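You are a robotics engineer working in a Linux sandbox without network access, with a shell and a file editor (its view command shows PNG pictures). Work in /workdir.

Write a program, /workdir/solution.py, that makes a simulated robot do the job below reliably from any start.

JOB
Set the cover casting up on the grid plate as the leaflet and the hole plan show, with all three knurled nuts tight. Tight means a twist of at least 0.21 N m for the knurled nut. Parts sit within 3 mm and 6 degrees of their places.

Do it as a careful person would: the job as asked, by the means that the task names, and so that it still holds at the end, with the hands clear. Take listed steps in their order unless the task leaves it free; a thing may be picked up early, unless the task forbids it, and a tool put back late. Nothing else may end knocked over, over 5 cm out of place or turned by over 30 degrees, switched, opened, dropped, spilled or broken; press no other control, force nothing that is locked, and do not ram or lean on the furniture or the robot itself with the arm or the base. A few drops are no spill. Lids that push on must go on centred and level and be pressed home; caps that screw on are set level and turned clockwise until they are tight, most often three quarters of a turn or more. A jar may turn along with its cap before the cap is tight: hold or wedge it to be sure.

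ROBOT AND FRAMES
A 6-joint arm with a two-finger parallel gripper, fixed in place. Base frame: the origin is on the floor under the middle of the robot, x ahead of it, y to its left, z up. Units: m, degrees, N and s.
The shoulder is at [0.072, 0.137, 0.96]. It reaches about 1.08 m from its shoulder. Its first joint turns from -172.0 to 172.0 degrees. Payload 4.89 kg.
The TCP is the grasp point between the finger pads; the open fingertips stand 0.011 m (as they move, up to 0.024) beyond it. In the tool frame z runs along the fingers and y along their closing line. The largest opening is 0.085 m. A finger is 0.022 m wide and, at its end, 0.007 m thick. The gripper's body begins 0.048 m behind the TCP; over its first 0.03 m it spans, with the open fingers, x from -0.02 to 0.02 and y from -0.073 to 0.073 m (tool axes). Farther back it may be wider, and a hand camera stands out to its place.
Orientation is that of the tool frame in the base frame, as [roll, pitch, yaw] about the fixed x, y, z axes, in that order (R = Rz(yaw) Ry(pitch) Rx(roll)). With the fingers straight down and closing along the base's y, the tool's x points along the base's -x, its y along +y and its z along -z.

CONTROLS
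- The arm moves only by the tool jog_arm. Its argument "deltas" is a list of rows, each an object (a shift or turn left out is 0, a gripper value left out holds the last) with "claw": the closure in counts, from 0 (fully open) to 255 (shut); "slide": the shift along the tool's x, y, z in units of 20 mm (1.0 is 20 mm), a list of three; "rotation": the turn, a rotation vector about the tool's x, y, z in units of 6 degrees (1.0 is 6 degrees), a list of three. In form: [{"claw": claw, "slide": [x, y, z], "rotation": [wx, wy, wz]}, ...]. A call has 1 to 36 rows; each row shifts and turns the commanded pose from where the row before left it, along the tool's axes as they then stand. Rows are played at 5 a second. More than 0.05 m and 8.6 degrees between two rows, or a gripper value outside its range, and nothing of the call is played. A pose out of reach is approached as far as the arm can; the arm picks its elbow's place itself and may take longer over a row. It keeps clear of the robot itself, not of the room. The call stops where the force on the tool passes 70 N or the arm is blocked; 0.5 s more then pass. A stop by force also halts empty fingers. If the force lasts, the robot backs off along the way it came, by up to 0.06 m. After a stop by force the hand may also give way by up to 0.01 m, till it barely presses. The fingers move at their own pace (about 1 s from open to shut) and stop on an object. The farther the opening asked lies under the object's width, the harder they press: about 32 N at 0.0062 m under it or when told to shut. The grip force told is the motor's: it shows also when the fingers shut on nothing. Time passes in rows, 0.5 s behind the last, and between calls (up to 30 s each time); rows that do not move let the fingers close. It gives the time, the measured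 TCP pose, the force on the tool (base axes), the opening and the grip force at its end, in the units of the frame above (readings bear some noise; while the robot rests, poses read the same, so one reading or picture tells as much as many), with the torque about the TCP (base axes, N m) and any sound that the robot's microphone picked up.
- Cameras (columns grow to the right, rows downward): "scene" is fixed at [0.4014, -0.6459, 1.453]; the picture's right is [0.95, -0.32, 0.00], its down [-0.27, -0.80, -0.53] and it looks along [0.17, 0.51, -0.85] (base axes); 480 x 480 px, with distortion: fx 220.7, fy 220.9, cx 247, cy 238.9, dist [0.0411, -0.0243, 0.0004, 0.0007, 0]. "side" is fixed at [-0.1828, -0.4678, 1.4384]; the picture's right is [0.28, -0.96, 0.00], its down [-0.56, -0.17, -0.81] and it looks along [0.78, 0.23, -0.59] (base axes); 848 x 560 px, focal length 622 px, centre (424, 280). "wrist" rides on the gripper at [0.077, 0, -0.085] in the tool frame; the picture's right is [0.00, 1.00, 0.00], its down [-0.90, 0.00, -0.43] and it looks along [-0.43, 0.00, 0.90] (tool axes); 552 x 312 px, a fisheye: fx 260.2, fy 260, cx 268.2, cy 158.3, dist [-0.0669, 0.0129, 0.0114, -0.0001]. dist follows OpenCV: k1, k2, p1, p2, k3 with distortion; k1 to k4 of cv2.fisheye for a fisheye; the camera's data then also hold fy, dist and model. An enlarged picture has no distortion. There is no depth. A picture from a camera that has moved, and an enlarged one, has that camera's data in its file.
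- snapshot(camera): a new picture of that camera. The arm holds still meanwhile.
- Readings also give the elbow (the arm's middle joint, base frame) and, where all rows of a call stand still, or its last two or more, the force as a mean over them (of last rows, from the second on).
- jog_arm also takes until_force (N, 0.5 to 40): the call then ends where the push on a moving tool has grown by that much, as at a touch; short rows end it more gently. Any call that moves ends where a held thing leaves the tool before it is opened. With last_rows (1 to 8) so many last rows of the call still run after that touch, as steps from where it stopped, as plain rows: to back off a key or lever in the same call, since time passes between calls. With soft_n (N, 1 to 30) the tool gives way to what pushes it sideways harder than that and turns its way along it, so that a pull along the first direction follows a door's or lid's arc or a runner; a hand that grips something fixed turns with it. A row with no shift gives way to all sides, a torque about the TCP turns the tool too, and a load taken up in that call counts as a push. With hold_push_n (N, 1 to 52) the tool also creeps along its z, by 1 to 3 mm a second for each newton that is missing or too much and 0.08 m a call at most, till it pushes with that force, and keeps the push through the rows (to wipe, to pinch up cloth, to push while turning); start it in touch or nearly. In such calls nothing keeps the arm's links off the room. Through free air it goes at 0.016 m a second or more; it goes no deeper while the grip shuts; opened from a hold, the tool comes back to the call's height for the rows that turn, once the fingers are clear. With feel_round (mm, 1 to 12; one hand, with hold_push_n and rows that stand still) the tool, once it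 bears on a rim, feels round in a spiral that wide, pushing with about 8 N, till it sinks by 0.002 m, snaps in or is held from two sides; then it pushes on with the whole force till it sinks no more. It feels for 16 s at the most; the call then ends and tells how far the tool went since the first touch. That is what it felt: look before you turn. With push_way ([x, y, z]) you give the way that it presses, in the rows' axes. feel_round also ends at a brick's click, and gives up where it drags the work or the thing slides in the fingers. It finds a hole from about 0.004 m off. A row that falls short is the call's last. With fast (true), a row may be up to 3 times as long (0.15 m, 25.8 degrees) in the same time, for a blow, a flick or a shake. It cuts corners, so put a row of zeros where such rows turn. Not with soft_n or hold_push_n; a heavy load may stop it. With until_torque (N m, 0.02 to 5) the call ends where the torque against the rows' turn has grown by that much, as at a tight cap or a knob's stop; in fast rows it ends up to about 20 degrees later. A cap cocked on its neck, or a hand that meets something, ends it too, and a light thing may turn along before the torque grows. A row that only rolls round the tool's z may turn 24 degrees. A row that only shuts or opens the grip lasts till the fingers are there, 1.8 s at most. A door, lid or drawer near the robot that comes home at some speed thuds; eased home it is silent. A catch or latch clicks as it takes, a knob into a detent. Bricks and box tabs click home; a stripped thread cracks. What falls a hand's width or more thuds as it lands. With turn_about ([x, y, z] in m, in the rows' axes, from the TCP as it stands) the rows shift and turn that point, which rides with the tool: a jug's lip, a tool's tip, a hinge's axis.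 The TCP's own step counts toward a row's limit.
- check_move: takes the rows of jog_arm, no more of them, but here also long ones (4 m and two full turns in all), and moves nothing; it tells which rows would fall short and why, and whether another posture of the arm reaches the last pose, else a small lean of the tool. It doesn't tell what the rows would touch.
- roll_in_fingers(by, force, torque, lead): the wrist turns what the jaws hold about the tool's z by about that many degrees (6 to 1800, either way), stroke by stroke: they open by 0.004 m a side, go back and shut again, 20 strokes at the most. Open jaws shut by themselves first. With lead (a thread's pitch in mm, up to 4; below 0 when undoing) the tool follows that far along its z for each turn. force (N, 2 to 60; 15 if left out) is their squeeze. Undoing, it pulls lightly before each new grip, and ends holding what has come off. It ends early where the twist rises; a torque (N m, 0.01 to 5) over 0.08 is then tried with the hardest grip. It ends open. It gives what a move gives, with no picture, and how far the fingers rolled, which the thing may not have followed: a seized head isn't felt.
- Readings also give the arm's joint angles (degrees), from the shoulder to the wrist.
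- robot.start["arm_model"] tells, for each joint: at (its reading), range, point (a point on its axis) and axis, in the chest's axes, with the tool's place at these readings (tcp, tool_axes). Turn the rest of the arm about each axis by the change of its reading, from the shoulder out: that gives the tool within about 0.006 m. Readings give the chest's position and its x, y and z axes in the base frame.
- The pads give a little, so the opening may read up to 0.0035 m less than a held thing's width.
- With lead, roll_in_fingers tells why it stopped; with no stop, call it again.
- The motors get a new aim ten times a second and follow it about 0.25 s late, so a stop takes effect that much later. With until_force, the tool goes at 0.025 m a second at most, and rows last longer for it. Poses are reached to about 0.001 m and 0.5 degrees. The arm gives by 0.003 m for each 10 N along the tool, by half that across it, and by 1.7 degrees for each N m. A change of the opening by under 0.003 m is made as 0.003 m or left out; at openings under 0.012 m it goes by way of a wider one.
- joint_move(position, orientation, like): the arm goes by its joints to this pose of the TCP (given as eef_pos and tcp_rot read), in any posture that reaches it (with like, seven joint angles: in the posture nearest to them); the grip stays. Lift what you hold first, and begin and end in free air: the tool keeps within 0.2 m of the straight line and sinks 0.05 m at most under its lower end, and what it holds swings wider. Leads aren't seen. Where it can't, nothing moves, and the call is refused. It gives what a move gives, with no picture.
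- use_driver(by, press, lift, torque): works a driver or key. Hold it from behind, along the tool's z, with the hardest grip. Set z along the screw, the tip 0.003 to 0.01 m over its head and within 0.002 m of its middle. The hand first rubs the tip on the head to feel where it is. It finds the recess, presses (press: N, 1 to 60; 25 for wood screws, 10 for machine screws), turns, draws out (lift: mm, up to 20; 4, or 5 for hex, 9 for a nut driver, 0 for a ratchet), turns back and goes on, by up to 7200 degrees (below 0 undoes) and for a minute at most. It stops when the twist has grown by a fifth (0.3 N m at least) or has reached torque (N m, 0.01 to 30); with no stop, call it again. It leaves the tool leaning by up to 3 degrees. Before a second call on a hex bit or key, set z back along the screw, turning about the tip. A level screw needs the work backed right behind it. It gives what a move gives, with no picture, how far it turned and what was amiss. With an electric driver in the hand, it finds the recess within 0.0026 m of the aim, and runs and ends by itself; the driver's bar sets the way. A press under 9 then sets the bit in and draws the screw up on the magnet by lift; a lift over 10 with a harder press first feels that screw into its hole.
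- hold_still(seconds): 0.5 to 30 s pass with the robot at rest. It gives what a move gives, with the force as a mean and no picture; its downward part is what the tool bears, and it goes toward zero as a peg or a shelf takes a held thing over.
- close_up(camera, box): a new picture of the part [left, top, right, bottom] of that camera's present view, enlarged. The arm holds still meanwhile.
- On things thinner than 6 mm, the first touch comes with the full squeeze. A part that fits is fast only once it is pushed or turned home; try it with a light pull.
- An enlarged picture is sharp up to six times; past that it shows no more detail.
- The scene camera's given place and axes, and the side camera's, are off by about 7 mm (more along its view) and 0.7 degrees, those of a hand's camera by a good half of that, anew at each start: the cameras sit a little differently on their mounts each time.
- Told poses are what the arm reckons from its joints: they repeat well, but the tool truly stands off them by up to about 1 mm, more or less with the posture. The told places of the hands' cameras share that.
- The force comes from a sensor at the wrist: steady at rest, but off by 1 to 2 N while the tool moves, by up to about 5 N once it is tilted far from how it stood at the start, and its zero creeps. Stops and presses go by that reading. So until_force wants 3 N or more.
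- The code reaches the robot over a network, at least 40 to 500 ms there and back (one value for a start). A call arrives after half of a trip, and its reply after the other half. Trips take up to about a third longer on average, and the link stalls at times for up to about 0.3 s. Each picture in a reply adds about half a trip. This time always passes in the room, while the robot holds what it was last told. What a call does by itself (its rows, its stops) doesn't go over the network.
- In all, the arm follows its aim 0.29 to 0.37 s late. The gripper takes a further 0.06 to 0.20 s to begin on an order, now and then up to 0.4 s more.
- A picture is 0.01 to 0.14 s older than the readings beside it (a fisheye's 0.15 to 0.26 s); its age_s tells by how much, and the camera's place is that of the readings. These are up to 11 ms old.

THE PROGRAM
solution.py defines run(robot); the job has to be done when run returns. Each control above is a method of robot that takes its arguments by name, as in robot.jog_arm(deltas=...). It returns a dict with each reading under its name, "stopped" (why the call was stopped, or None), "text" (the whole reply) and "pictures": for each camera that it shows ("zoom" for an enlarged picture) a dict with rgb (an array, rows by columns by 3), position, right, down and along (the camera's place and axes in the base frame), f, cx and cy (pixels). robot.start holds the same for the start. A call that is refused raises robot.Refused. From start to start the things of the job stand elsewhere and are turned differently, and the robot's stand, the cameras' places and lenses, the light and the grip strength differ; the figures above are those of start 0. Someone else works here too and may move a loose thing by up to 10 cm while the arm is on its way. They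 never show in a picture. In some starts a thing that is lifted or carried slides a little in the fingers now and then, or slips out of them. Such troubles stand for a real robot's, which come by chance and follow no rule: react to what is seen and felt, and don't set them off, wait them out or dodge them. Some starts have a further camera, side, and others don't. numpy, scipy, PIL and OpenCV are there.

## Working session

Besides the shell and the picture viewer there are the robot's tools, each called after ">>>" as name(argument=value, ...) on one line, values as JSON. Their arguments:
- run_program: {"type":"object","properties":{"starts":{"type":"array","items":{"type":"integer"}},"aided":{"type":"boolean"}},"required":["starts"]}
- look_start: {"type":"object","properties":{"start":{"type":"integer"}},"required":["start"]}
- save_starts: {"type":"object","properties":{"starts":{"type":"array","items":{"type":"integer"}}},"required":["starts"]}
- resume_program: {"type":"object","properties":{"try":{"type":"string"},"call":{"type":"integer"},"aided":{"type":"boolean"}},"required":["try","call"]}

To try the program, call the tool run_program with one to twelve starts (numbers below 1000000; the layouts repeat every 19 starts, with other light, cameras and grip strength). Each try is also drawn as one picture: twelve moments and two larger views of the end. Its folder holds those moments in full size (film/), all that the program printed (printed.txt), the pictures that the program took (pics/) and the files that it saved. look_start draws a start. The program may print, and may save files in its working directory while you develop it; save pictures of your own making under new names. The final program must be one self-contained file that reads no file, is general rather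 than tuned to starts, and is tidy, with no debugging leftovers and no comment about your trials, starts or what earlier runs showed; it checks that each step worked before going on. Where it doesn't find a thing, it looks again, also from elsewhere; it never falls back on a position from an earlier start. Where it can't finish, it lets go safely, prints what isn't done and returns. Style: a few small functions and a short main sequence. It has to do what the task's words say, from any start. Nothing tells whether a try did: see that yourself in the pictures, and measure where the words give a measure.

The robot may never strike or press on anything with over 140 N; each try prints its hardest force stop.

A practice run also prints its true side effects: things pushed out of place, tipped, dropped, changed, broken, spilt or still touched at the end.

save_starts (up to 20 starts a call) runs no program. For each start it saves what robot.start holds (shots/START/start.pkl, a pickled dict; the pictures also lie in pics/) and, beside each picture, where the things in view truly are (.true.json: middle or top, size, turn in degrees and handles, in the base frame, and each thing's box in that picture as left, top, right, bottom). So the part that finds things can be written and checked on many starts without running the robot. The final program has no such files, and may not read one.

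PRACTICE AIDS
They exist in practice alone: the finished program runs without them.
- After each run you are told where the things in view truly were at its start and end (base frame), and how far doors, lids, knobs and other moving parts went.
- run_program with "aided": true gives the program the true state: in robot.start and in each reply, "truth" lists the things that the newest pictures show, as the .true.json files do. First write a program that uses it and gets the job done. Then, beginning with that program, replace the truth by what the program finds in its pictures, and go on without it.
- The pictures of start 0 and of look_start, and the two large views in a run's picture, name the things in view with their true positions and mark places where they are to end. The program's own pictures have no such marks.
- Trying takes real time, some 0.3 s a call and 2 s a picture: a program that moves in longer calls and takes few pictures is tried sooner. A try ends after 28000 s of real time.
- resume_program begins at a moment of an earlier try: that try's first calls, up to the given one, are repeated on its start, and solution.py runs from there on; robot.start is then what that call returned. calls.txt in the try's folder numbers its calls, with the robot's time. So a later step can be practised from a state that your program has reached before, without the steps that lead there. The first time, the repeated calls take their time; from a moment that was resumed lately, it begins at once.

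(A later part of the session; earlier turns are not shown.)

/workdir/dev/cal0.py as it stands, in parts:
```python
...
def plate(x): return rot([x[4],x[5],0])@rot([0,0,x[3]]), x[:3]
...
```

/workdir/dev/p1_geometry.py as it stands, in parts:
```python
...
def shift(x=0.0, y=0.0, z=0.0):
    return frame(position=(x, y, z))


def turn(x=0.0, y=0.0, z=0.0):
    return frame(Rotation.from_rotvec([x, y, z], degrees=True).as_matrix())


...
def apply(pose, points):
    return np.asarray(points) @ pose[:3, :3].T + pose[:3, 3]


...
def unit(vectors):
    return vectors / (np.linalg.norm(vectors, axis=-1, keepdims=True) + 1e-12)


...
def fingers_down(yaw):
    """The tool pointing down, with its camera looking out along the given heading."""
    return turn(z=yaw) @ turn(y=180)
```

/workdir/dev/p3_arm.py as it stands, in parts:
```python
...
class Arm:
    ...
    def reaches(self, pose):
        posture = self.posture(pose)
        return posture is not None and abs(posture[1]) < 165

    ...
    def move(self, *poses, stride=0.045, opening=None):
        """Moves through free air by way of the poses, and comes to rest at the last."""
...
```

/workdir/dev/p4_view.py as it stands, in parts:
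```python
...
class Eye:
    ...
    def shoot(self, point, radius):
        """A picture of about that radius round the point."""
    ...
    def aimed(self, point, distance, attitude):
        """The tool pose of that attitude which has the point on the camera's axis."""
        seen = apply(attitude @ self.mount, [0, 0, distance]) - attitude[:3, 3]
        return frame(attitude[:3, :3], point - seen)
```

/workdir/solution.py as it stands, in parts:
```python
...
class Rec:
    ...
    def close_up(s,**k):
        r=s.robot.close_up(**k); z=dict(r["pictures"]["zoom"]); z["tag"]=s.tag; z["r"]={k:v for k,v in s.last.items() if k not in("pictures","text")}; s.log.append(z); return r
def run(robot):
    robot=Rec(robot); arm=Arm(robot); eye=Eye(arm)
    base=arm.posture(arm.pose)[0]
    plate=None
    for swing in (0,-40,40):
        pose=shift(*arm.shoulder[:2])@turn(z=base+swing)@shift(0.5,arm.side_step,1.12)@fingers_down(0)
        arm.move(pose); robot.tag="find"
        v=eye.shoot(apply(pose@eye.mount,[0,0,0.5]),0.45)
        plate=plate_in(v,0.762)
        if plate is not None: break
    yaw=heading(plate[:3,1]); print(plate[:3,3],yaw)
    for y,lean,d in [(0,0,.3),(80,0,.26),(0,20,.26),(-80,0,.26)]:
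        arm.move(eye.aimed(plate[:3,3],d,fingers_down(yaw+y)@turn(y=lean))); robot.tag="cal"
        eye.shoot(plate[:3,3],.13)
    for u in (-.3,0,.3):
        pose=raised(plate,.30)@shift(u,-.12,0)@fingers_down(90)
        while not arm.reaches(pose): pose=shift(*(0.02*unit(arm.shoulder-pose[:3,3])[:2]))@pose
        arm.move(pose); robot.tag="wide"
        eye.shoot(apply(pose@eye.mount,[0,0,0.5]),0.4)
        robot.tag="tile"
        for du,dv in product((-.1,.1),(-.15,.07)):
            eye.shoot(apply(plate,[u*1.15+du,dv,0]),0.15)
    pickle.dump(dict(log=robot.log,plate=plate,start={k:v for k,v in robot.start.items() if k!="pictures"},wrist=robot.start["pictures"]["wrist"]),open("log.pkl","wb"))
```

>>> run_program(starts=[1,2,3,8])

```text
start 1: the program ran to its end; ended at 31 s after 28 calls; force stops 0; side effects: none; picture: runs/005_start1/film.png
truly, at the start (base frame, m): rest button middle [0.779, -0.25, 0.756], turned -61.0 degrees; rest button middle [0.785, -0.353, 0.756], turned 72.0 degrees; rest button middle [0.914, -0.194, 0.756], turned -136.0 degrees; bullet dowel middle [0.891, 0.015, 0.763], turned -44.0 degrees; bullet dowel middle [0.675, -0.038, 0.763], turned -51.0 degrees; heel post middle [0.877, -0.181, 0.749], turned -133.0 degrees; heel post middle [0.662, -0.109, 0.764], turned 68.0 degrees; heel post middle [0.979, -0.093, 0.764], turned -66.0 degrees; probe ball post middle [0.754, -0.391, 0.766], turned -65.0 degrees; cover casting middle [0.412, -0.465, 0.756], turned -112.0 degrees; strap clamp middle [0.324, -0.387, 0.746], turned -132.0 degrees; thick washer middle [0.255, -0.46, 0.755], turned -135.0 degrees; strap clamp middle [0.516, -0.176, 0.746], turned 15.0 degrees; thick washer middle [0.29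, -0.495, 0.755], turned -135.0 degrees; strap clamp middle [0.404, -0.272, 0.746], turned 30.0 degrees; thick washer middle [0.325, -0.53, 0.755], turned -135.0 degrees
truly, at the end (base frame, m): rest button middle [0.779, -0.25, 0.756], turned -61.0 degrees; rest button middle [0.785, -0.353, 0.756], turned 72.0 degrees; rest button middle [0.914, -0.194, 0.756], turned -136.0 degrees; bullet dowel middle [0.891, 0.015, 0.763], turned -44.0 degrees; bullet dowel middle [0.675, -0.038, 0.763], turned -51.0 degrees; heel post middle [0.877, -0.181, 0.749], turned -133.0 degrees; heel post middle [0.662, -0.109, 0.764], turned 68.0 degrees; heel post middle [0.979, -0.093, 0.764], turned -66.0 degrees; probe ball post middle [0.754, -0.391, 0.766], turned -65.0 degrees; cover casting middle [0.412, -0.465, 0.756], turned -112.0 degrees; strap clamp middle [0.324, -0.387, 0.746], turned -132.0 degrees; thick washer middle [0.255, -0.46, 0.755], turned -135.0 degrees; strap clamp middle [0.516, -0.176, 0.746], turned 15.0 degrees; thick washer middle [0.29, -0.495, 0.755], turned -135.0 degrees; strap clamp middle [0.404, -0.272, 0.746], turned 30.0 degrees; thick washer middle [0.325, -0.53, 0.755], turned -135.0 degrees
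plate 246 31.39413062813474
[ 0.60194292 -0.32188276  0.762     ] -44.99999999999994

start 2: the program ran to its end; ended at 38 s after 28 calls; force stops 0; side effects: none; picture: runs/005_start2/film.png
truly, at the start (base frame, m): rest button middle [0.857, -0.169, 0.756], turned 101.0 degrees; rest button middle [0.621, -0.029, 0.756], turned -44.0 degrees; rest button middle [0.469, -0.239, 0.756], turned 52.0 degrees; bullet dowel middle [0.826, -0.257, 0.763], turned 117.0 degrees; bullet dowel middle [0.763, 0.007, 0.763], turned 132.0 degrees; heel post middle [0.652, -0.145, 0.764], turned 79.0 degrees; heel post middle [0.572, -0.139, 0.764], turned 112.0 degrees; heel post middle [0.745, -0.171, 0.764], turned 132.0 degrees; probe ball post middle [0.776, -0.199, 0.766], turned -9.0 degrees; cover casting middle [0.478, -0.547, 0.756], turned -110.0 degrees; strap clamp middle [0.108, -0.553, 0.746], turned -141.0 degrees; thick washer middle [0.255, -0.46, 0.755], turned -135.0 degrees; strap clamp middle [0.386, -0.417, 0.746], turned -46.0 degrees; thick washer middle [0.291, -0.494, 0.755], turned -138.0 degrees; strap clamp middle [0.428, -0.683, 0.746], turned -9.0 degrees; thick washer middle [0.325, -0.53, 0.755], turned -135.0 degrees
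truly, at the end (base frame, m): rest button middle [0.857, -0.169, 0.756], turned 101.0 degrees; rest button middle [0.621, -0.029, 0.756], turned -44.0 degrees; rest button middle [0.469, -0.239, 0.756], turned 52.0 degrees; bullet dowel middle [0.826, -0.257, 0.763], turned 117.0 degrees; bullet dowel middle [0.763, 0.007, 0.763], turned 132.0 degrees; heel post middle [0.652, -0.145, 0.764], turned 79.0 degrees; heel post middle [0.572, -0.139, 0.764], turned 112.0 degrees; heel post middle [0.745, -0.171, 0.764], turned 132.0 degrees; probe ball post middle [0.776, -0.199, 0.766], turned -9.0 degrees; cover casting middle [0.478, -0.547, 0.756], turned -110.0 degrees; strap clamp middle [0.108, -0.553, 0.746], turned -141.0 degrees; thick washer middle [0.255, -0.46, 0.755], turned -135.0 degrees; strap clamp middle [0.386, -0.417, 0.746], turned -46.0 degrees; thick washer middle [0.291, -0.494, 0.755], turned -138.0 degrees; strap clamp middle [0.428, -0.683, 0.746], turned -9.0 degrees; thick washer middle [0.325, -0.53, 0.755], turned -135.0 degrees
plate 167 27.276627531058075
[ 0.60243535 -0.32289682  0.762     ] -44.999999999999964

start 3: the program ran to its end; ended at 27 s after 28 calls; force stops 0; side effects: none; picture: runs/005_start3/film.png
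truly, at the start (base frame, m): rest button middle [0.792, -0.288, 0.75], turned 45.0 degrees; rest button middle [0.935, -0.207, 0.756], turned -30.0 degrees; rest button middle [0.854, -0.322, 0.756], turned -117.0 degrees; bullet dowel middle [0.975, -0.152, 0.763], turned 125.0 degrees; bullet dowel middle [0.765, -0.394, 0.763], turned -111.0 degrees; heel post middle [0.633, -0.161, 0.764], turned 8.0 degrees; heel post middle [0.92, -0.249, 0.764], turned -163.0 degrees; heel post middle [0.665, -0.082, 0.764], turned -49.0 degrees; probe ball post middle [0.863, -0.25, 0.766], turned -51.0 degrees; cover casting middle [0.503, -0.605, 0.756], turned 102.0 degrees; strap clamp middle [0.444, -0.33, 0.746], turned -91.0 degrees; thick washer middle [0.29, -0.495, 0.755], turned -135.0 degrees; strap clamp middle [0.42, -0.452, 0.746], turned 0.0 degrees; thick washer middle [0.325, -0.53, 0.755], turned -135.0 degrees; strap clamp middle [0.507, -0.235, 0.746], turned 153.0 degrees; thick washer middle [0.361, -0.566, 0.755], turned -135.0 degrees
truly, at the end (base frame, m): rest button middle [0.792, -0.288, 0.75], turned 45.0 degrees; rest button middle [0.935, -0.207, 0.756], turned -30.0 degrees; rest button middle [0.854, -0.322, 0.756], turned -117.0 degrees; bullet dowel middle [0.975, -0.152, 0.763], turned 125.0 degrees; bullet dowel middle [0.765, -0.394, 0.763], turned -111.0 degrees; heel post middle [0.633, -0.161, 0.764], turned 8.0 degrees; heel post middle [0.92, -0.249, 0.764], turned -163.0 degrees; heel post middle [0.665, -0.082, 0.764], turned -49.0 degrees; probe ball post middle [0.863, -0.25, 0.766], turned -51.0 degrees; cover casting middle [0.503, -0.605, 0.756], turned 102.0 degrees; strap clamp middle [0.444, -0.33, 0.746],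 turned -91.0 degrees; thick washer middle [0.29, -0.495, 0.755], turned -135.0 degrees; strap clamp middle [0.42, -0.452, 0.746], turned 0.0 degrees; thick washer middle [0.325, -0.53, 0.755], turned -135.0 degrees; strap clamp middle [0.507, -0.235, 0.746], turned 153.0 degrees; thick washer middle [0.361, -0.566, 0.755], turned -135.0 degrees
plate 279 30.9642540384963
[ 0.63770417 -0.36171469  0.762     ] -45.00000000000002

start 8: the program ran to its end; ended at 28 s after 28 calls; force stops 0; side effects: none; picture: runs/005_start8/film.png
truly, at the start (base frame, m): rest button middle [0.731, 0.145, 0.756], turned -146.0 degrees; rest button middle [0.7, -0.019, 0.75], turned 30.0 degrees; rest button middle [0.786, -0.272, 0.756], turned 36.0 degrees; bullet dowel middle [0.883, 0.112, 0.763], turned -171.0 degrees; bullet dowel middle [0.954, -0.054, 0.763], turned 84.0 degrees; heel post middle [0.902, -0.146, 0.764], turned 20.0 degrees; heel post middle [0.611, -0.056, 0.764], turned 146.0 degrees; heel post middle [1.016, 0.085, 0.764], turned -63.0 degrees; probe ball post middle [0.728, -0.083, 0.749], turned -155.0 degrees; cover casting middle [0.504, -0.436, 0.756], turned -122.0 degrees; strap clamp middle [0.203, -0.497, 0.746], turned -155.0 degrees; thick washer middle [0.29, -0.353, 0.755], turned -135.0 degrees; strap clamp middle [0.422, -0.216, 0.746], turned -52.0 degrees; thick washer middle [0.325, -0.389, 0.755], turned -135.0 degrees; strap clamp middle [0.53, -0.103, 0.746], turned -84.0 degrees; thick washer middle [0.361, -0.424, 0.755], turned -135.0 degrees
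truly, at the end (base frame, m): rest button middle [0.731, 0.145, 0.756], turned -146.0 degrees; rest button middle [0.7, -0.019, 0.75], turned 30.0 degrees; rest button middle [0.786, -0.272, 0.756], turned 36.0 degrees; bullet dowel middle [0.883, 0.112, 0.763], turned -171.0 degrees; bullet dowel middle [0.954, -0.054, 0.763], turned 84.0 degrees; heel post middle [0.902, -0.146, 0.764], turned 20.0 degrees; heel post middle [0.611, -0.056, 0.764], turned 146.0 degrees; heel post middle [1.016, 0.085, 0.764], turned -63.0 degrees; probe ball post middle [0.728, -0.083, 0.749], turned -155.0 degrees; cover casting middle [0.504, -0.436, 0.756], turned -122.0 degrees; strap clamp middle [0.203, -0.497, 0.746], turned -155.0 degrees; thick washer middle [0.29, -0.353, 0.755], turned -135.0 degrees; strap clamp middle [0.422, -0.216, 0.746], turned -52.0 degrees; thick washer middle [0.325, -0.389, 0.755], turned -135.0 degrees; strap clamp middle [0.53, -0.103, 0.746], turned -84.0 degrees; thick washer middle [0.361, -0.424, 0.755], turned -135.0 degrees
plate 235 29.04295963799249
[ 0.64818219 -0.21420933  0.762     ] -43.99491399474581
```

```bash
cd /workdir; python3 -c "
import cv2, numpy as np, pickle
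out=[]
for s in (2,8):
    L=pickle.load(open(f'runs/005_start{s}/log.pkl','rb'))['log']
    print([(z['tag'],round(z['f'])) for z in L])
    a=[cv2.resize(L[i]['rgb'][...,::-1],(400,400),interpolation=cv2.INTER_AREA) for i in (0,5,10,15)]
    out.append(np.hstack(a))
    a=[cv2.resize(L[i]['rgb'][...,::-1],(400,400),interpolation=cv2.INTER_AREA) for i in (6,7,8,9)]
    if s==8: out.append(np.hstack(a))
cv2.imwrite('v/a.png',np.vstack(out))
"
```

```text
[('find', 254), ('cal', 620), ('cal', 526), ('cal', 522), ('cal', 526), ('wide', 290), ('tile', 531), ('tile', 758), ('tile', 610), ('tile', 814), ('wide', 288), ('tile', 574), ('tile', 790), ('tile', 573), ('tile', 791), ('wide', 288), ('tile', 610), ('tile', 809), ('tile', 527), ('tile', 753)]
[('find', 254), ('cal', 622), ('cal', 524), ('cal', 526), ('cal', 524), ('wide', 288), ('tile', 531), ('tile', 752), ('tile', 608), ('tile', 810), ('wide', 290), ('tile', 577), ('tile', 793), ('tile', 578), ('tile', 794), ('wide', 288), ('tile', 608), ('tile', 812), ('tile', 530), ('tile', 750)]
```

View /workdir/v/a.png

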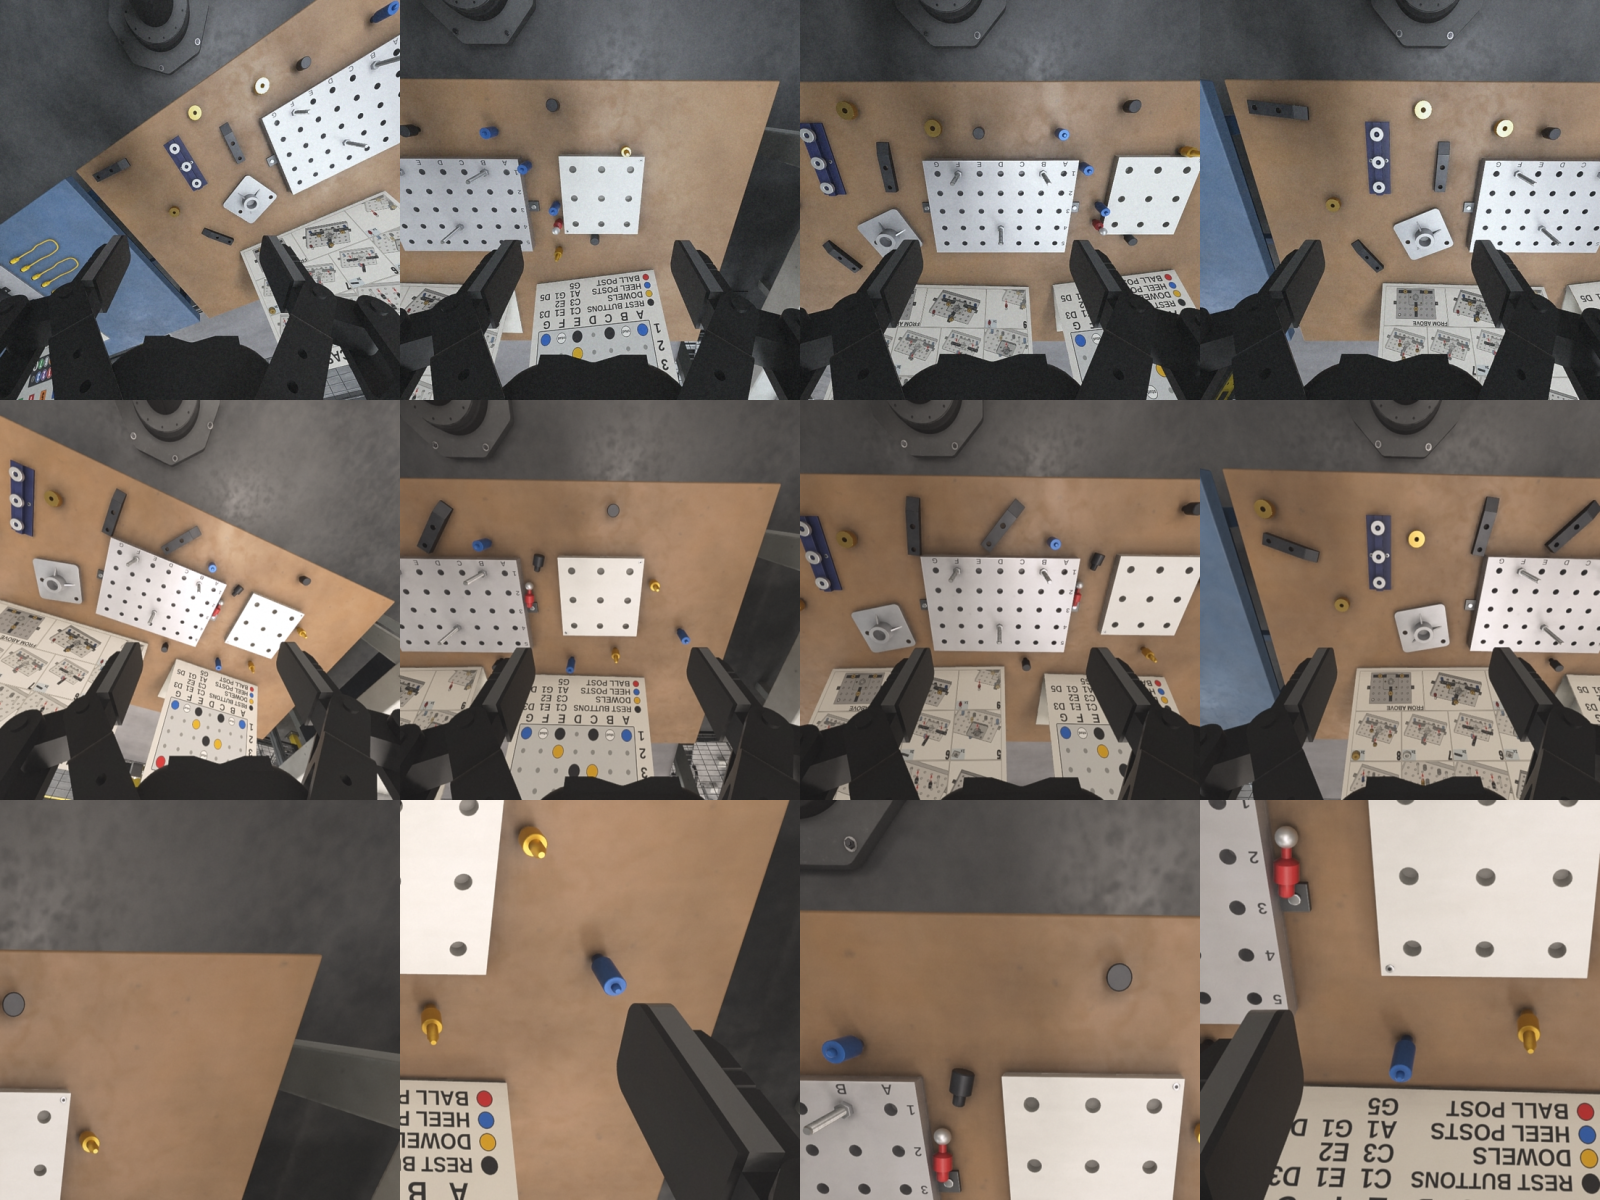

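```bash
cd /workdir
python3 - <<'EOF'
import json, numpy as np
from scipy.optimize import least_squares
j=json.load(open('/workdir/shots/0/pics/000_side.json'))
R=np.c_[j['right'],j['down'],j['along']]
def pr(P): c=(P-j['position'])@R; return j['f']*c[:,:2]/c[:,2:]+[j['cx'],j['cy']]
def card(x):
    cx,cy,yaw,w,h,l,b=x; a=np.array([np.cos(yaw),np.sin(yaw),0]); n=np.array([-a[1],a[0],0]); o=np.array([cx,cy,.74]); up=h*(np.cos(l)*np.array([0,0,1])+np.sin(l)*n)
    return np.array([o-a*w/2+up,o+a*w/2+up,o+a*w/2,o-a*w/2,o+a*w/2+b*n])
u=np.array([(672,281),(1421,688),(941,1364),(367,822),(1294,1217)])/4+[400,50]
s=least_squares(lambda x:(pr(card(x))-u).ravel(),[.75,-.4,-2.35,.35,.27,.4,.15]); print(s.x,np.degrees(s.x[[2,5]]),s.fun.round(1))
j=json.load(open('/workdir/shots/8/pics/000_side.json')); R=np.c_[j['right'],j['down'],j['along']]
u=np.array([(40,697),(242,646),(304,831),(120,897)])-[0,560]
s=least_squares(lambda x:(pr(card(np.r_[x,0]))[:4]-u).ravel(),[.95,-.1,-2.35,.25,.27,.4]); print(s.x,np.degrees(s.x[[2,5]]),s.fun.round(1))
EOF
python3 - <<'EOF'
s=open('/workdir/solution.py').read()
a=s.index("    for y,lean,d in"); b=s.index("    pickle.dump")
s=s[:a]+'''    for y,lean,d in [(0,0,.3),(80,0,.26),(0,20,.26),(-80,0,.26)]:
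        arm.move(eye.aimed(plate[:3,3],d,fingers_down(yaw+y)@turn(y=lean))); robot.tag="cal"
        eye.shoot(plate[:3,3],.13)
    for u in (-.4,-.2,0,.2,.4):
        pose=plate@shift(u,-.013,.29)@fingers_down(90)
        while not arm.reaches(pose): pose=shift(*(0.02*unit(arm.shoulder-pose[:3,3])[:2]))@pose
        arm.move(pose); robot.tag="wide"
        eye.shoot(apply(plate,[u,-.03,0]),0.27)
'''+s[b:]
s=s.replace("print(plate[:3,3],yaw)","")
open('/workdir/solution.py','w').write(s)
EOF
sed -i '/print("plate"/d' dev/p6_plate0.py
```

```text
[ 0.70617577 -0.44389077 -2.3881399   0.41747915  0.2986259   0.51158246
  0.18738661] [-136.83033692   29.31151581] [ 0.1 -0.7  0.   0.6  0.1  0.2  0.1  0.3 -0.2 -0.5]
[ 0.96533459 -0.15719996 -2.39992507  0.29979929  0.30468586  0.55806902] [-137.50557774   31.97499926] [ 0.7 -0.7 -0.1  0.5 -0.1 -1.1 -0.5  1.2]
```

>>> run_program(starts=[0,1,2,3,5,7,8,10,13,15,18])

```text
start 0: the program ran to its end; ended at 28 s after 20 calls; force stops 0; side effects: none; picture: runs/006_start0/film.png
truly, at the start (base frame, m): rest button middle [1.013, 0.101, 0.756], turned 73.0 degrees; rest button middle [0.822, -0.103, 0.764], turned 54.0 degrees; rest button middle [0.554, -0.146, 0.756], turned 54.0 degrees; bullet dowel middle [0.736, 0.01, 0.763], turned -23.0 degrees; bullet dowel middle [1.076, 0.06, 0.763], turned -23.0 degrees; heel post middle [0.972, -0.133, 0.764], turned 125.0 degrees; heel post middle [1.044, -0.08, 0.764], turned 104.0 degrees; heel post middle [0.766, 0.095, 0.764], turned 72.0 degrees; probe ball post middle [0.797, -0.034, 0.766], turned -121.0 degrees; cover casting middle [0.417, -0.587, 0.756], turned 29.0 degrees; strap clamp middle [0.497, -0.409, 0.746], turned -69.0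 degrees; thick washer middle [0.361, -0.353, 0.755], turned -135.0 degrees; strap clamp middle [0.493, -0.246, 0.746], turned 132.0 degrees; thick washer middle [0.396, -0.389, 0.755], turned -134.0 degrees; strap clamp middle [0.512, -0.519, 0.746], turned -35.0 degrees; thick washer middle [0.432, -0.424, 0.755], turned -135.0 degrees
truly, at the end (base frame, m): rest button middle [1.013, 0.101, 0.756], turned 73.0 degrees; rest button middle [0.822, -0.103, 0.764], turned 54.0 degrees; rest button middle [0.554, -0.146, 0.756], turned 54.0 degrees; bullet dowel middle [0.736, 0.01, 0.763], turned -23.0 degrees; bullet dowel middle [1.076, 0.06, 0.763], turned -23.0 degrees; heel post middle [0.972, -0.133, 0.764], turned 125.0 degrees; heel post middle [1.044, -0.08, 0.764], turned 104.0 degrees; heel post middle [0.766, 0.095, 0.764], turned 72.0 degrees; probe ball post middle [0.797, -0.034, 0.766], turned -121.0 degrees; cover casting middle [0.417, -0.587, 0.756], turned 29.0 degrees; strap clamp middle [0.497, -0.409, 0.746], turned -69.0 degrees; thick washer middle [0.361, -0.353, 0.755], turned -135.0 degrees; strap clamp middle [0.493, -0.246, 0.746], turned 132.0 degrees; thick washer middle [0.396, -0.389, 0.755], turned -134.0 degrees; strap clamp middle [0.512, -0.519, 0.746], turned -35.0 degrees; thick washer middle [0.432, -0.424, 0.755], turned -135.0 degrees

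start 1: the program ran to its end; ended at 32 s after 20 calls; force stops 0; side effects: none; picture: runs/006_start1/film.png
truly, at the start (base frame, m): rest button middle [0.779, -0.25, 0.756], turned -61.0 degrees; rest button middle [0.785, -0.353, 0.756], turned 72.0 degrees; rest button middle [0.914, -0.194, 0.756], turned -136.0 degrees; bullet dowel middle [0.891, 0.015, 0.763], turned -44.0 degrees; bullet dowel middle [0.675, -0.038, 0.763], turned -51.0 degrees; heel post middle [0.877, -0.181, 0.749], turned -133.0 degrees; heel post middle [0.662, -0.109, 0.764], turned 68.0 degrees; heel post middle [0.979, -0.093, 0.764], turned -66.0 degrees; probe ball post middle [0.754, -0.391, 0.766], turned -65.0 degrees; cover casting middle [0.412, -0.465, 0.756], turned -112.0 degrees; strap clamp middle [0.324, -0.387, 0.746], turned -132.0 degrees; thick washer middle [0.255, -0.46, 0.755], turned -135.0 degrees; strap clamp middle [0.516, -0.176, 0.746], turned 15.0 degrees; thick washer middle [0.29, -0.495, 0.755], turned -135.0 degrees; strap clamp middle [0.404, -0.272, 0.746], turned 30.0 degrees; thick washer middle [0.325, -0.53, 0.755], turned -135.0 degrees
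truly, at the end (base frame, m): rest button middle [0.779, -0.25, 0.756], turned -61.0 degrees; rest button middle [0.785, -0.353, 0.756], turned 72.0 degrees; rest button middle [0.914, -0.194, 0.756], turned -136.0 degrees; bullet dowel middle [0.891, 0.015, 0.763], turned -44.0 degrees; bullet dowel middle [0.675, -0.038, 0.763], turned -51.0 degrees; heel post middle [0.877, -0.181, 0.749], turned -133.0 degrees; heel post middle [0.662, -0.109, 0.764], turned 68.0 degrees; heel post middle [0.979, -0.093, 0.764], turned -66.0 degrees; probe ball post middle [0.754, -0.391, 0.766], turned -65.0 degrees; cover casting middle [0.412, -0.465, 0.756], turned -112.0 degrees; strap clamp middle [0.324, -0.387, 0.746], turned -132.0 degrees; thick washer middle [0.255, -0.46, 0.755], turned -135.0 degrees; strap clamp middle [0.516, -0.176, 0.746], turned 15.0 degrees; thick washer middle [0.29, -0.495, 0.755], turned -135.0 degrees; strap clamp middle [0.404, -0.272, 0.746], turned 30.0 degrees; thick washer middle [0.325, -0.53, 0.755], turned -135.0 degrees

start 2: the program ran to its end; ended at 37 s after 20 calls; force stops 0; side effects: none; picture: runs/006_start2/film.png
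truly, at the start (base frame, m): rest button middle [0.857, -0.169, 0.756], turned 101.0 degrees; rest button middle [0.621, -0.029, 0.756], turned -44.0 degrees; rest button middle [0.469, -0.239, 0.756], turned 52.0 degrees; bullet dowel middle [0.826, -0.257, 0.763], turned 117.0 degrees; bullet dowel middle [0.763, 0.007, 0.763], turned 132.0 degrees; heel post middle [0.652, -0.145, 0.764], turned 79.0 degrees; heel post middle [0.572, -0.139, 0.764], turned 112.0 degrees; heel post middle [0.745, -0.171, 0.764], turned 132.0 degrees; probe ball post middle [0.776, -0.199, 0.766], turned -9.0 degrees; cover casting middle [0.478, -0.547, 0.756], turned -110.0 degrees; strap clamp middle [0.108, -0.553, 0.746], turned -141.0 degrees; thick washer middle [0.255, -0.46, 0.755], turned -135.0 degrees; strap clamp middle [0.386, -0.417, 0.746], turned -46.0 degrees; thick washer middle [0.291, -0.494, 0.755], turned -138.0 degrees; strap clamp middle [0.428, -0.683, 0.746], turned -9.0 degrees; thick washer middle [0.325, -0.53, 0.755], turned -135.0 degrees
truly, at the end (base frame, m): rest button middle [0.857, -0.169, 0.756], turned 101.0 degrees; rest button middle [0.621, -0.029, 0.756], turned -44.0 degrees; rest button middle [0.469, -0.239, 0.756], turned 52.0 degrees; bullet dowel middle [0.826, -0.257, 0.763], turned 117.0 degrees; bullet dowel middle [0.763, 0.007, 0.763], turned 132.0 degrees; heel post middle [0.652, -0.145, 0.764], turned 79.0 degrees; heel post middle [0.572, -0.139, 0.764], turned 112.0 degrees; heel post middle [0.745, -0.171, 0.764], turned 132.0 degrees; probe ball post middle [0.776, -0.199, 0.766], turned -9.0 degrees; cover casting middle [0.478, -0.547, 0.756], turned -110.0 degrees; strap clamp middle [0.108, -0.553, 0.746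], turned -141.0 degrees; thick washer middle [0.255, -0.46, 0.755], turned -135.0 degrees; strap clamp middle [0.386, -0.417, 0.746], turned -46.0 degrees; thick washer middle [0.291, -0.494, 0.755], turned -138.0 degrees; strap clamp middle [0.428, -0.683, 0.746], turned -9.0 degrees; thick washer middle [0.325, -0.53, 0.755], turned -135.0 degrees

start 3: the program ran to its end; ended at 29 s after 20 calls; force stops 0; side effects: none; picture: runs/006_start3/film.png
truly, at the start (base frame, m): rest button middle [0.792, -0.288, 0.75], turned 45.0 degrees; rest button middle [0.935, -0.207, 0.756], turned -30.0 degrees; rest button middle [0.854, -0.322, 0.756], turned -117.0 degrees; bullet dowel middle [0.975, -0.152, 0.763], turned 125.0 degrees; bullet dowel middle [0.765, -0.394, 0.763], turned -111.0 degrees; heel post middle [0.633, -0.161, 0.764], turned 8.0 degrees; heel post middle [0.92, -0.249, 0.764], turned -163.0 degrees; heel post middle [0.665, -0.082, 0.764], turned -49.0 degrees; probe ball post middle [0.863, -0.25, 0.766], turned -51.0 degrees; cover casting middle [0.503, -0.605, 0.756], turned 102.0 degrees; strap clamp middle [0.444, -0.33, 0.746], turned -91.0 degrees; thick washer middle [0.29, -0.495, 0.755], turned -135.0 degrees; strap clamp middle [0.42, -0.452, 0.746], turned 0.0 degrees; thick washer middle [0.325, -0.53, 0.755], turned -135.0 degrees; strap clamp middle [0.507, -0.235, 0.746], turned 153.0 degrees; thick washer middle [0.361, -0.566, 0.755], turned -135.0 degrees
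truly, at the end (base frame, m): rest button middle [0.792, -0.288, 0.75], turned 45.0 degrees; rest button middle [0.935, -0.207, 0.756], turned -30.0 degrees; rest button middle [0.854, -0.322, 0.756], turned -117.0 degrees; bullet dowel middle [0.975, -0.152, 0.763], turned 125.0 degrees; bullet dowel middle [0.765, -0.394, 0.763], turned -111.0 degrees; heel post middle [0.633, -0.161, 0.764], turned 8.0 degrees; heel post middle [0.92, -0.249, 0.764], turned -163.0 degrees; heel post middle [0.665, -0.082, 0.764], turned -49.0 degrees; probe ball post middle [0.863, -0.25, 0.766], turned -51.0 degrees; cover casting middle [0.503, -0.605, 0.756], turned 102.0 degrees; strap clamp middle [0.444, -0.33, 0.746], turned -91.0 degrees; thick washer middle [0.29, -0.495, 0.755], turned -135.0 degrees; strap clamp middle [0.42, -0.452, 0.746], turned 0.0 degrees; thick washer middle [0.325, -0.53, 0.755], turned -135.0 degrees; strap clamp middle [0.507, -0.235, 0.746], turned 153.0 degrees; thick washer middle [0.361, -0.566, 0.755], turned -135.0 degrees

start 5: the program ran to its end; ended at 30 s after 20 calls; force stops 0; side effects: none; picture: runs/006_start5/film.png
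truly, at the start (base frame, m): rest button middle [0.851, 0.04, 0.756], turned -105.0 degrees; rest button middle [0.686, 0.002, 0.756], turned 120.0 degrees; rest button middle [0.872, -0.083, 0.756], turned -166.0 degrees; bullet dowel middle [0.767, -0.217, 0.763], turned -33.0 degrees; bullet dowel middle [0.626, 0.032, 0.763], turned -167.0 degrees; heel post middle [0.619, -0.082, 0.764], turned -120.0 degrees; heel post middle [0.545, -0.056, 0.764], turned -74.0 degrees; heel post middle [0.838, -0.247, 0.764], turned -10.0 degrees; probe ball post middle [0.429, -0.228, 0.766], turned -115.0 degrees; cover casting middle [0.391, -0.578, 0.756], turned -40.0 degrees; strap clamp middle [0.3, -0.348, 0.746], turned 9.0 degrees; thick washer middle [0.219, -0.424, 0.755], turned -135.0 degrees; strap clamp middle [0.155, -0.498, 0.746], turned -45.0 degrees; thick washer middle [0.255, -0.46, 0.755], turned -135.0 degrees; strap clamp middle [0.373, -0.405, 0.746], turned -145.0 degrees; thick washer middle [0.29, -0.495, 0.755], turned -135.0 degrees
truly, at the end (base frame, m): rest button middle [0.851, 0.04, 0.756], turned -105.0 degrees; rest button middle [0.686, 0.002, 0.756], turned 120.0 degrees; rest button middle [0.872, -0.083, 0.756], turned -166.0 degrees; bullet dowel middle [0.767, -0.217, 0.763], turned -33.0 degrees; bullet dowel middle [0.626, 0.032, 0.763], turned -167.0 degrees; heel post middle [0.619, -0.082, 0.764], turned -120.0 degrees; heel post middle [0.545, -0.056, 0.764], turned -74.0 degrees; heel post middle [0.838, -0.247, 0.764], turned -10.0 degrees; probe ball post middle [0.429, -0.228, 0.766], turned -115.0 degrees; cover casting middle [0.391, -0.578, 0.756], turned -40.0 degrees; strap clamp middle [0.3, -0.348,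 0.746], turned 9.0 degrees; thick washer middle [0.219, -0.424, 0.755], turned -135.0 degrees; strap clamp middle [0.155, -0.498, 0.746], turned -45.0 degrees; thick washer middle [0.255, -0.46, 0.755], turned -135.0 degrees; strap clamp middle [0.373, -0.405, 0.746], turned -145.0 degrees; thick washer middle [0.29, -0.495, 0.755], turned -135.0 degrees

start 7: the simulator could not run this start; take another

start 8: the program ran to its end; ended at 29 s after 20 calls; force stops 0; side effects: none; picture: runs/006_start8/film.png
truly, at the start (base frame, m): rest button middle [0.731, 0.145, 0.756], turned -146.0 degrees; rest button middle [0.7, -0.019, 0.75], turned 30.0 degrees; rest button middle [0.786, -0.272, 0.756], turned 36.0 degrees; bullet dowel middle [0.883, 0.112, 0.763], turned -171.0 degrees; bullet dowel middle [0.954, -0.054, 0.763], turned 84.0 degrees; heel post middle [0.902, -0.146, 0.764], turned 20.0 degrees; heel post middle [0.611, -0.056, 0.764], turned 146.0 degrees; heel post middle [1.016, 0.085, 0.764], turned -63.0 degrees; probe ball post middle [0.728, -0.083, 0.749], turned -155.0 degrees; cover casting middle [0.504, -0.436, 0.756], turned -122.0 degrees; strap clamp middle [0.203, -0.497, 0.746], turned -155.0 degrees; thick washer middle [0.29, -0.353, 0.755], turned -135.0 degrees; strap clamp middle [0.422, -0.216, 0.746], turned -52.0 degrees; thick washer middle [0.325, -0.389, 0.755], turned -135.0 degrees; strap clamp middle [0.53, -0.103, 0.746], turned -84.0 degrees; thick washer middle [0.361, -0.424, 0.755], turned -135.0 degrees
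truly, at the end (base frame, m): rest button middle [0.731, 0.145, 0.756], turned -146.0 degrees; rest button middle [0.7, -0.019, 0.75], turned 30.0 degrees; rest button middle [0.786, -0.272, 0.756], turned 36.0 degrees; bullet dowel middle [0.883, 0.112, 0.763], turned -171.0 degrees; bullet dowel middle [0.954, -0.054, 0.763], turned 84.0 degrees; heel post middle [0.902, -0.146, 0.764], turned 20.0 degrees; heel post middle [0.611, -0.056, 0.764], turned 146.0 degrees; heel post middle [1.016, 0.085, 0.764], turned -63.0 degrees; probe ball post middle [0.728, -0.083, 0.749], turned -155.0 degrees; cover casting middle [0.504, -0.436, 0.756], turned -122.0 degrees; strap clamp middle [0.203, -0.497, 0.746], turned -155.0 degrees; thick washer middle [0.29, -0.353, 0.755], turned -135.0 degrees; strap clamp middle [0.422, -0.216, 0.746], turned -52.0 degrees; thick washer middle [0.325, -0.389, 0.755], turned -135.0 degrees; strap clamp middle [0.53, -0.103, 0.746], turned -84.0 degrees; thick washer middle [0.361, -0.424, 0.755], turned -135.0 degrees

start 10: the program crashed; ended at 6 s after 3 calls; force stops 0; side effects: none; picture: runs/006_start10/film.png
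truly, at the start (base frame, m): rest button middle [0.989, -0.141, 0.756], turned -88.0 degrees; rest button middle [0.801, -0.233, 0.756], turned -70.0 degrees; rest button middle [0.878, -0.331, 0.756], turned -30.0 degrees; bullet dowel middle [0.853, 0.009, 0.763], turned 65.0 degrees; bullet dowel middle [0.896, -0.017, 0.763], turned 53.0 degrees; heel post middle [0.841, -0.266, 0.764], turned -149.0 degrees; heel post middle [0.632, -0.175, 0.764], turned 143.0 degrees; heel post middle [0.51, -0.262, 0.764], turned 107.0 degrees; probe ball post middle [0.764, -0.404, 0.766], turned 105.0 degrees; cover casting middle [0.47, -0.648, 0.756], turned 150.0 degrees; strap clamp middle [0.396, -0.385, 0.746], turned -120.0 degrees; thick washer middle [0.29, -0.495, 0.755], turned -135.0 degrees; strap clamp middle [0.44, -0.487, 0.746], turned 34.0 degrees; thick washer middle [0.325, -0.53, 0.755], turned -135.0 degrees; strap clamp middle [0.202, -0.494, 0.746], turned -134.0 degrees; thick washer middle [0.361, -0.566, 0.755], turned -135.0 degrees
truly, at the end (base frame, m): rest button middle [0.989, -0.141, 0.756], turned -88.0 degrees; rest button middle [0.801, -0.233, 0.756], turned -70.0 degrees; rest button middle [0.878, -0.331, 0.756], turned -30.0 degrees; bullet dowel middle [0.853, 0.009, 0.763], turned 65.0 degrees; bullet dowel middle [0.896, -0.017, 0.763], turned 53.0 degrees; heel post middle [0.841, -0.266, 0.764], turned -149.0 degrees; heel post middle [0.632, -0.175, 0.764], turned 143.0 degrees; heel post middle [0.51, -0.262, 0.764], turned 107.0 degrees; probe ball post middle [0.764, -0.404, 0.766], turned 105.0 degrees; cover casting middle [0.47, -0.648, 0.756], turned 150.0 degrees; strap clamp middle [0.396, -0.385, 0.746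], turned -120.0 degrees; thick washer middle [0.29, -0.495, 0.755], turned -135.0 degrees; strap clamp middle [0.44, -0.487, 0.746], turned 34.0 degrees; thick washer middle [0.325, -0.53, 0.755], turned -135.0 degrees; strap clamp middle [0.202, -0.494, 0.746], turned -134.0 degrees; thick washer middle [0.361, -0.566, 0.755], turned -135.0 degrees
Traceback (most recent call last):
  File "solution.py", line 14, in run
    arm.move(pose); robot.tag="find"
    ~~~~~~~~^^^^^^
  File "<string>", line 86, in move
<run_path>.Trouble: a move fell short: None

start 13: the program ran to its end; ended at 29 s after 20 calls; force stops 0; side effects: none; picture: runs/006_start13/film.png
truly, at the start (base frame, m): rest button middle [0.837, 0.334, 0.756], turned -1.0 degrees; rest button middle [0.637, -0.093, 0.756], turned 114.0 degrees; rest button middle [0.709, 0.296, 0.756], turned -78.0 degrees; bullet dowel middle [0.798, 0.33, 0.763], turned -177.0 degrees; bullet dowel middle [0.716, 0.388, 0.763], turned -171.0 degrees; heel post middle [0.57, 0.119, 0.764], turned -92.0 degrees; heel post middle [0.881, 0.159, 0.764], turned 46.0 degrees; heel post middle [0.71, 0.104, 0.764], turned -116.0 degrees; probe ball post middle [0.602, -0.033, 0.766], turned 38.0 degrees; cover casting middle [0.828, -0.342, 0.756], turned -120.0 degrees; strap clamp middle [0.591, -0.329, 0.746], turned 127.0 degrees; thick washer middle [0.605, -0.445, 0.755], turned -90.0 degrees; strap clamp middle [0.698, -0.33, 0.746], turned 122.0 degrees; thick washer middle [0.655, -0.445, 0.755], turned -90.0 degrees; strap clamp middle [0.738, -0.574, 0.746], turned -87.0 degrees; thick washer middle [0.705, -0.445, 0.755], turned -90.0 degrees
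truly, at the end (base frame, m): rest button middle [0.837, 0.334, 0.756], turned -1.0 degrees; rest button middle [0.637, -0.093, 0.756], turned 114.0 degrees; rest button middle [0.709, 0.296, 0.756], turned -78.0 degrees; bullet dowel middle [0.798, 0.33, 0.763], turned -177.0 degrees; bullet dowel middle [0.716, 0.388, 0.763], turned -171.0 degrees; heel post middle [0.57, 0.119, 0.764], turned -92.0 degrees; heel post middle [0.881, 0.159, 0.764], turned 46.0 degrees; heel post middle [0.71, 0.104, 0.764], turned -116.0 degrees; probe ball post middle [0.602, -0.033, 0.766], turned 38.0 degrees; cover casting middle [0.828, -0.342, 0.756], turned -120.0 degrees; strap clamp middle [0.591, -0.329, 0.746], turned 127.0 degrees; thick washer middle [0.605, -0.445, 0.755], turned -90.0 degrees; strap clamp middle [0.698, -0.33, 0.746], turned 122.0 degrees; thick washer middle [0.655, -0.445, 0.755], turned -90.0 degrees; strap clamp middle [0.738, -0.574, 0.746], turned -87.0 degrees; thick washer middle [0.705, -0.445, 0.755], turned -90.0 degrees

start 15: the program ran to its end; ended at 31 s after 20 calls; force stops 0; side effects: none; picture: runs/006_start15/film.png
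truly, at the start (base frame, m): rest button middle [0.986, -0.012, 0.756], turned -9.0 degrees; rest button middle [0.759, -0.241, 0.756], turned 13.0 degrees; rest button middle [0.906, -0.335, 0.756], turned 67.0 degrees; bullet dowel middle [0.806, -0.26, 0.763], turned -98.0 degrees; bullet dowel middle [1.036, -0.179, 0.763], turned 62.0 degrees; heel post middle [0.9, -0.063, 0.764], turned -74.0 degrees; heel post middle [0.731, -0.192, 0.749], turned 139.0 degrees; heel post middle [0.593, -0.23, 0.764], turned -17.0 degrees; probe ball post middle [0.987, -0.265, 0.766], turned -95.0 degrees; cover casting middle [0.515, -0.632, 0.756], turned -161.0 degrees; strap clamp middle [0.517, -0.297, 0.746], turned 52.0 degrees; thick washer middle [0.325, -0.53, 0.755], turned -135.0 degrees; strap clamp middle [0.394, -0.466, 0.746], turned -124.0 degrees; thick washer middle [0.361, -0.566, 0.755], turned -135.0 degrees; strap clamp middle [0.276, -0.619, 0.746], turned 141.0 degrees; thick washer middle [0.396, -0.601, 0.755], turned -135.0 degrees
truly, at the end (base frame, m): rest button middle [0.986, -0.012, 0.756], turned -9.0 degrees; rest button middle [0.759, -0.241, 0.756], turned 13.0 degrees; rest button middle [0.906, -0.335, 0.756], turned 67.0 degrees; bullet dowel middle [0.806, -0.26, 0.763], turned -98.0 degrees; bullet dowel middle [1.036, -0.179, 0.763], turned 62.0 degrees; heel post middle [0.9, -0.063, 0.764], turned -74.0 degrees; heel post middle [0.731, -0.192, 0.749], turned 139.0 degrees; heel post middle [0.593, -0.23, 0.764], turned -17.0 degrees; probe ball post middle [0.987, -0.265, 0.766], turned -95.0 degrees; cover casting middle [0.515, -0.632, 0.756], turned -161.0 degrees; strap clamp middle [0.517, -0.297, 0.746], turned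 52.0 degrees; thick washer middle [0.325, -0.53, 0.755], turned -135.0 degrees; strap clamp middle [0.394, -0.466, 0.746], turned -124.0 degrees; thick washer middle [0.361, -0.566, 0.755], turned -135.0 degrees; strap clamp middle [0.276, -0.619, 0.746], turned 141.0 degrees; thick washer middle [0.396, -0.601, 0.755], turned -135.0 degrees

start 18: the program ran to its end; ended at 42 s after 22 calls; force stops 0; side effects: none; picture: runs/006_start18/film.png
truly, at the start (base frame, m): rest button middle [0.527, -0.266, 0.756], turned 50.0 degrees; rest button middle [0.691, -0.031, 0.756], turned 178.0 degrees; rest button middle [0.819, -0.302, 0.756], turned 121.0 degrees; bullet dowel middle [0.948, -0.18, 0.763], turned -116.0 degrees; bullet dowel middle [0.918, -0.023, 0.763], turned -100.0 degrees; heel post middle [0.622, -0.158, 0.764], turned -6.0 degrees; heel post middle [0.75, -0.28, 0.764], turned -95.0 degrees; heel post middle [0.709, -0.253, 0.764], turned 124.0 degrees; probe ball post middle [0.688, -0.219, 0.766], turned 129.0 degrees; cover casting middle [0.463, -0.592, 0.756], turned 42.0 degrees; strap clamp middle [0.167, -0.653, 0.746], turned -107.0 degrees; thick washer middle [0.255, -0.53, 0.755], turned -135.0 degrees; strap clamp middle [0.383, -0.489, 0.746], turned -168.0 degrees; thick washer middle [0.29, -0.566, 0.755], turned -135.0 degrees; strap clamp middle [0.452, -0.285, 0.746], turned 95.0 degrees; thick washer middle [0.325, -0.601, 0.755], turned -135.0 degrees
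truly, at the end (base frame, m): rest button middle [0.527, -0.266, 0.756], turned 50.0 degrees; rest button middle [0.691, -0.031, 0.756], turned 178.0 degrees; rest button middle [0.819, -0.302, 0.756], turned 121.0 degrees; bullet dowel middle [0.948, -0.18, 0.763], turned -116.0 degrees; bullet dowel middle [0.918, -0.023, 0.763], turned -100.0 degrees; heel post middle [0.622, -0.158, 0.764], turned -6.0 degrees; heel post middle [0.75, -0.28, 0.764], turned -95.0 degrees; heel post middle [0.709, -0.253, 0.764], turned 124.0 degrees; probe ball post middle [0.688, -0.219, 0.766], turned 129.0 degrees; cover casting middle [0.463, -0.592, 0.756], turned 42.0 degrees; strap clamp middle [0.167, -0.653, 0.746], turned -107.0 degrees; thick washer middle [0.255, -0.53, 0.755], turned -135.0 degrees; strap clamp middle [0.383, -0.489, 0.746], turned -168.0 degrees; thick washer middle [0.29, -0.566, 0.755], turned -135.0 degrees; strap clamp middle [0.452, -0.285, 0.746], turned 95.0 degrees; thick washer middle [0.325, -0.601, 0.755], turned -135.0 degrees
```

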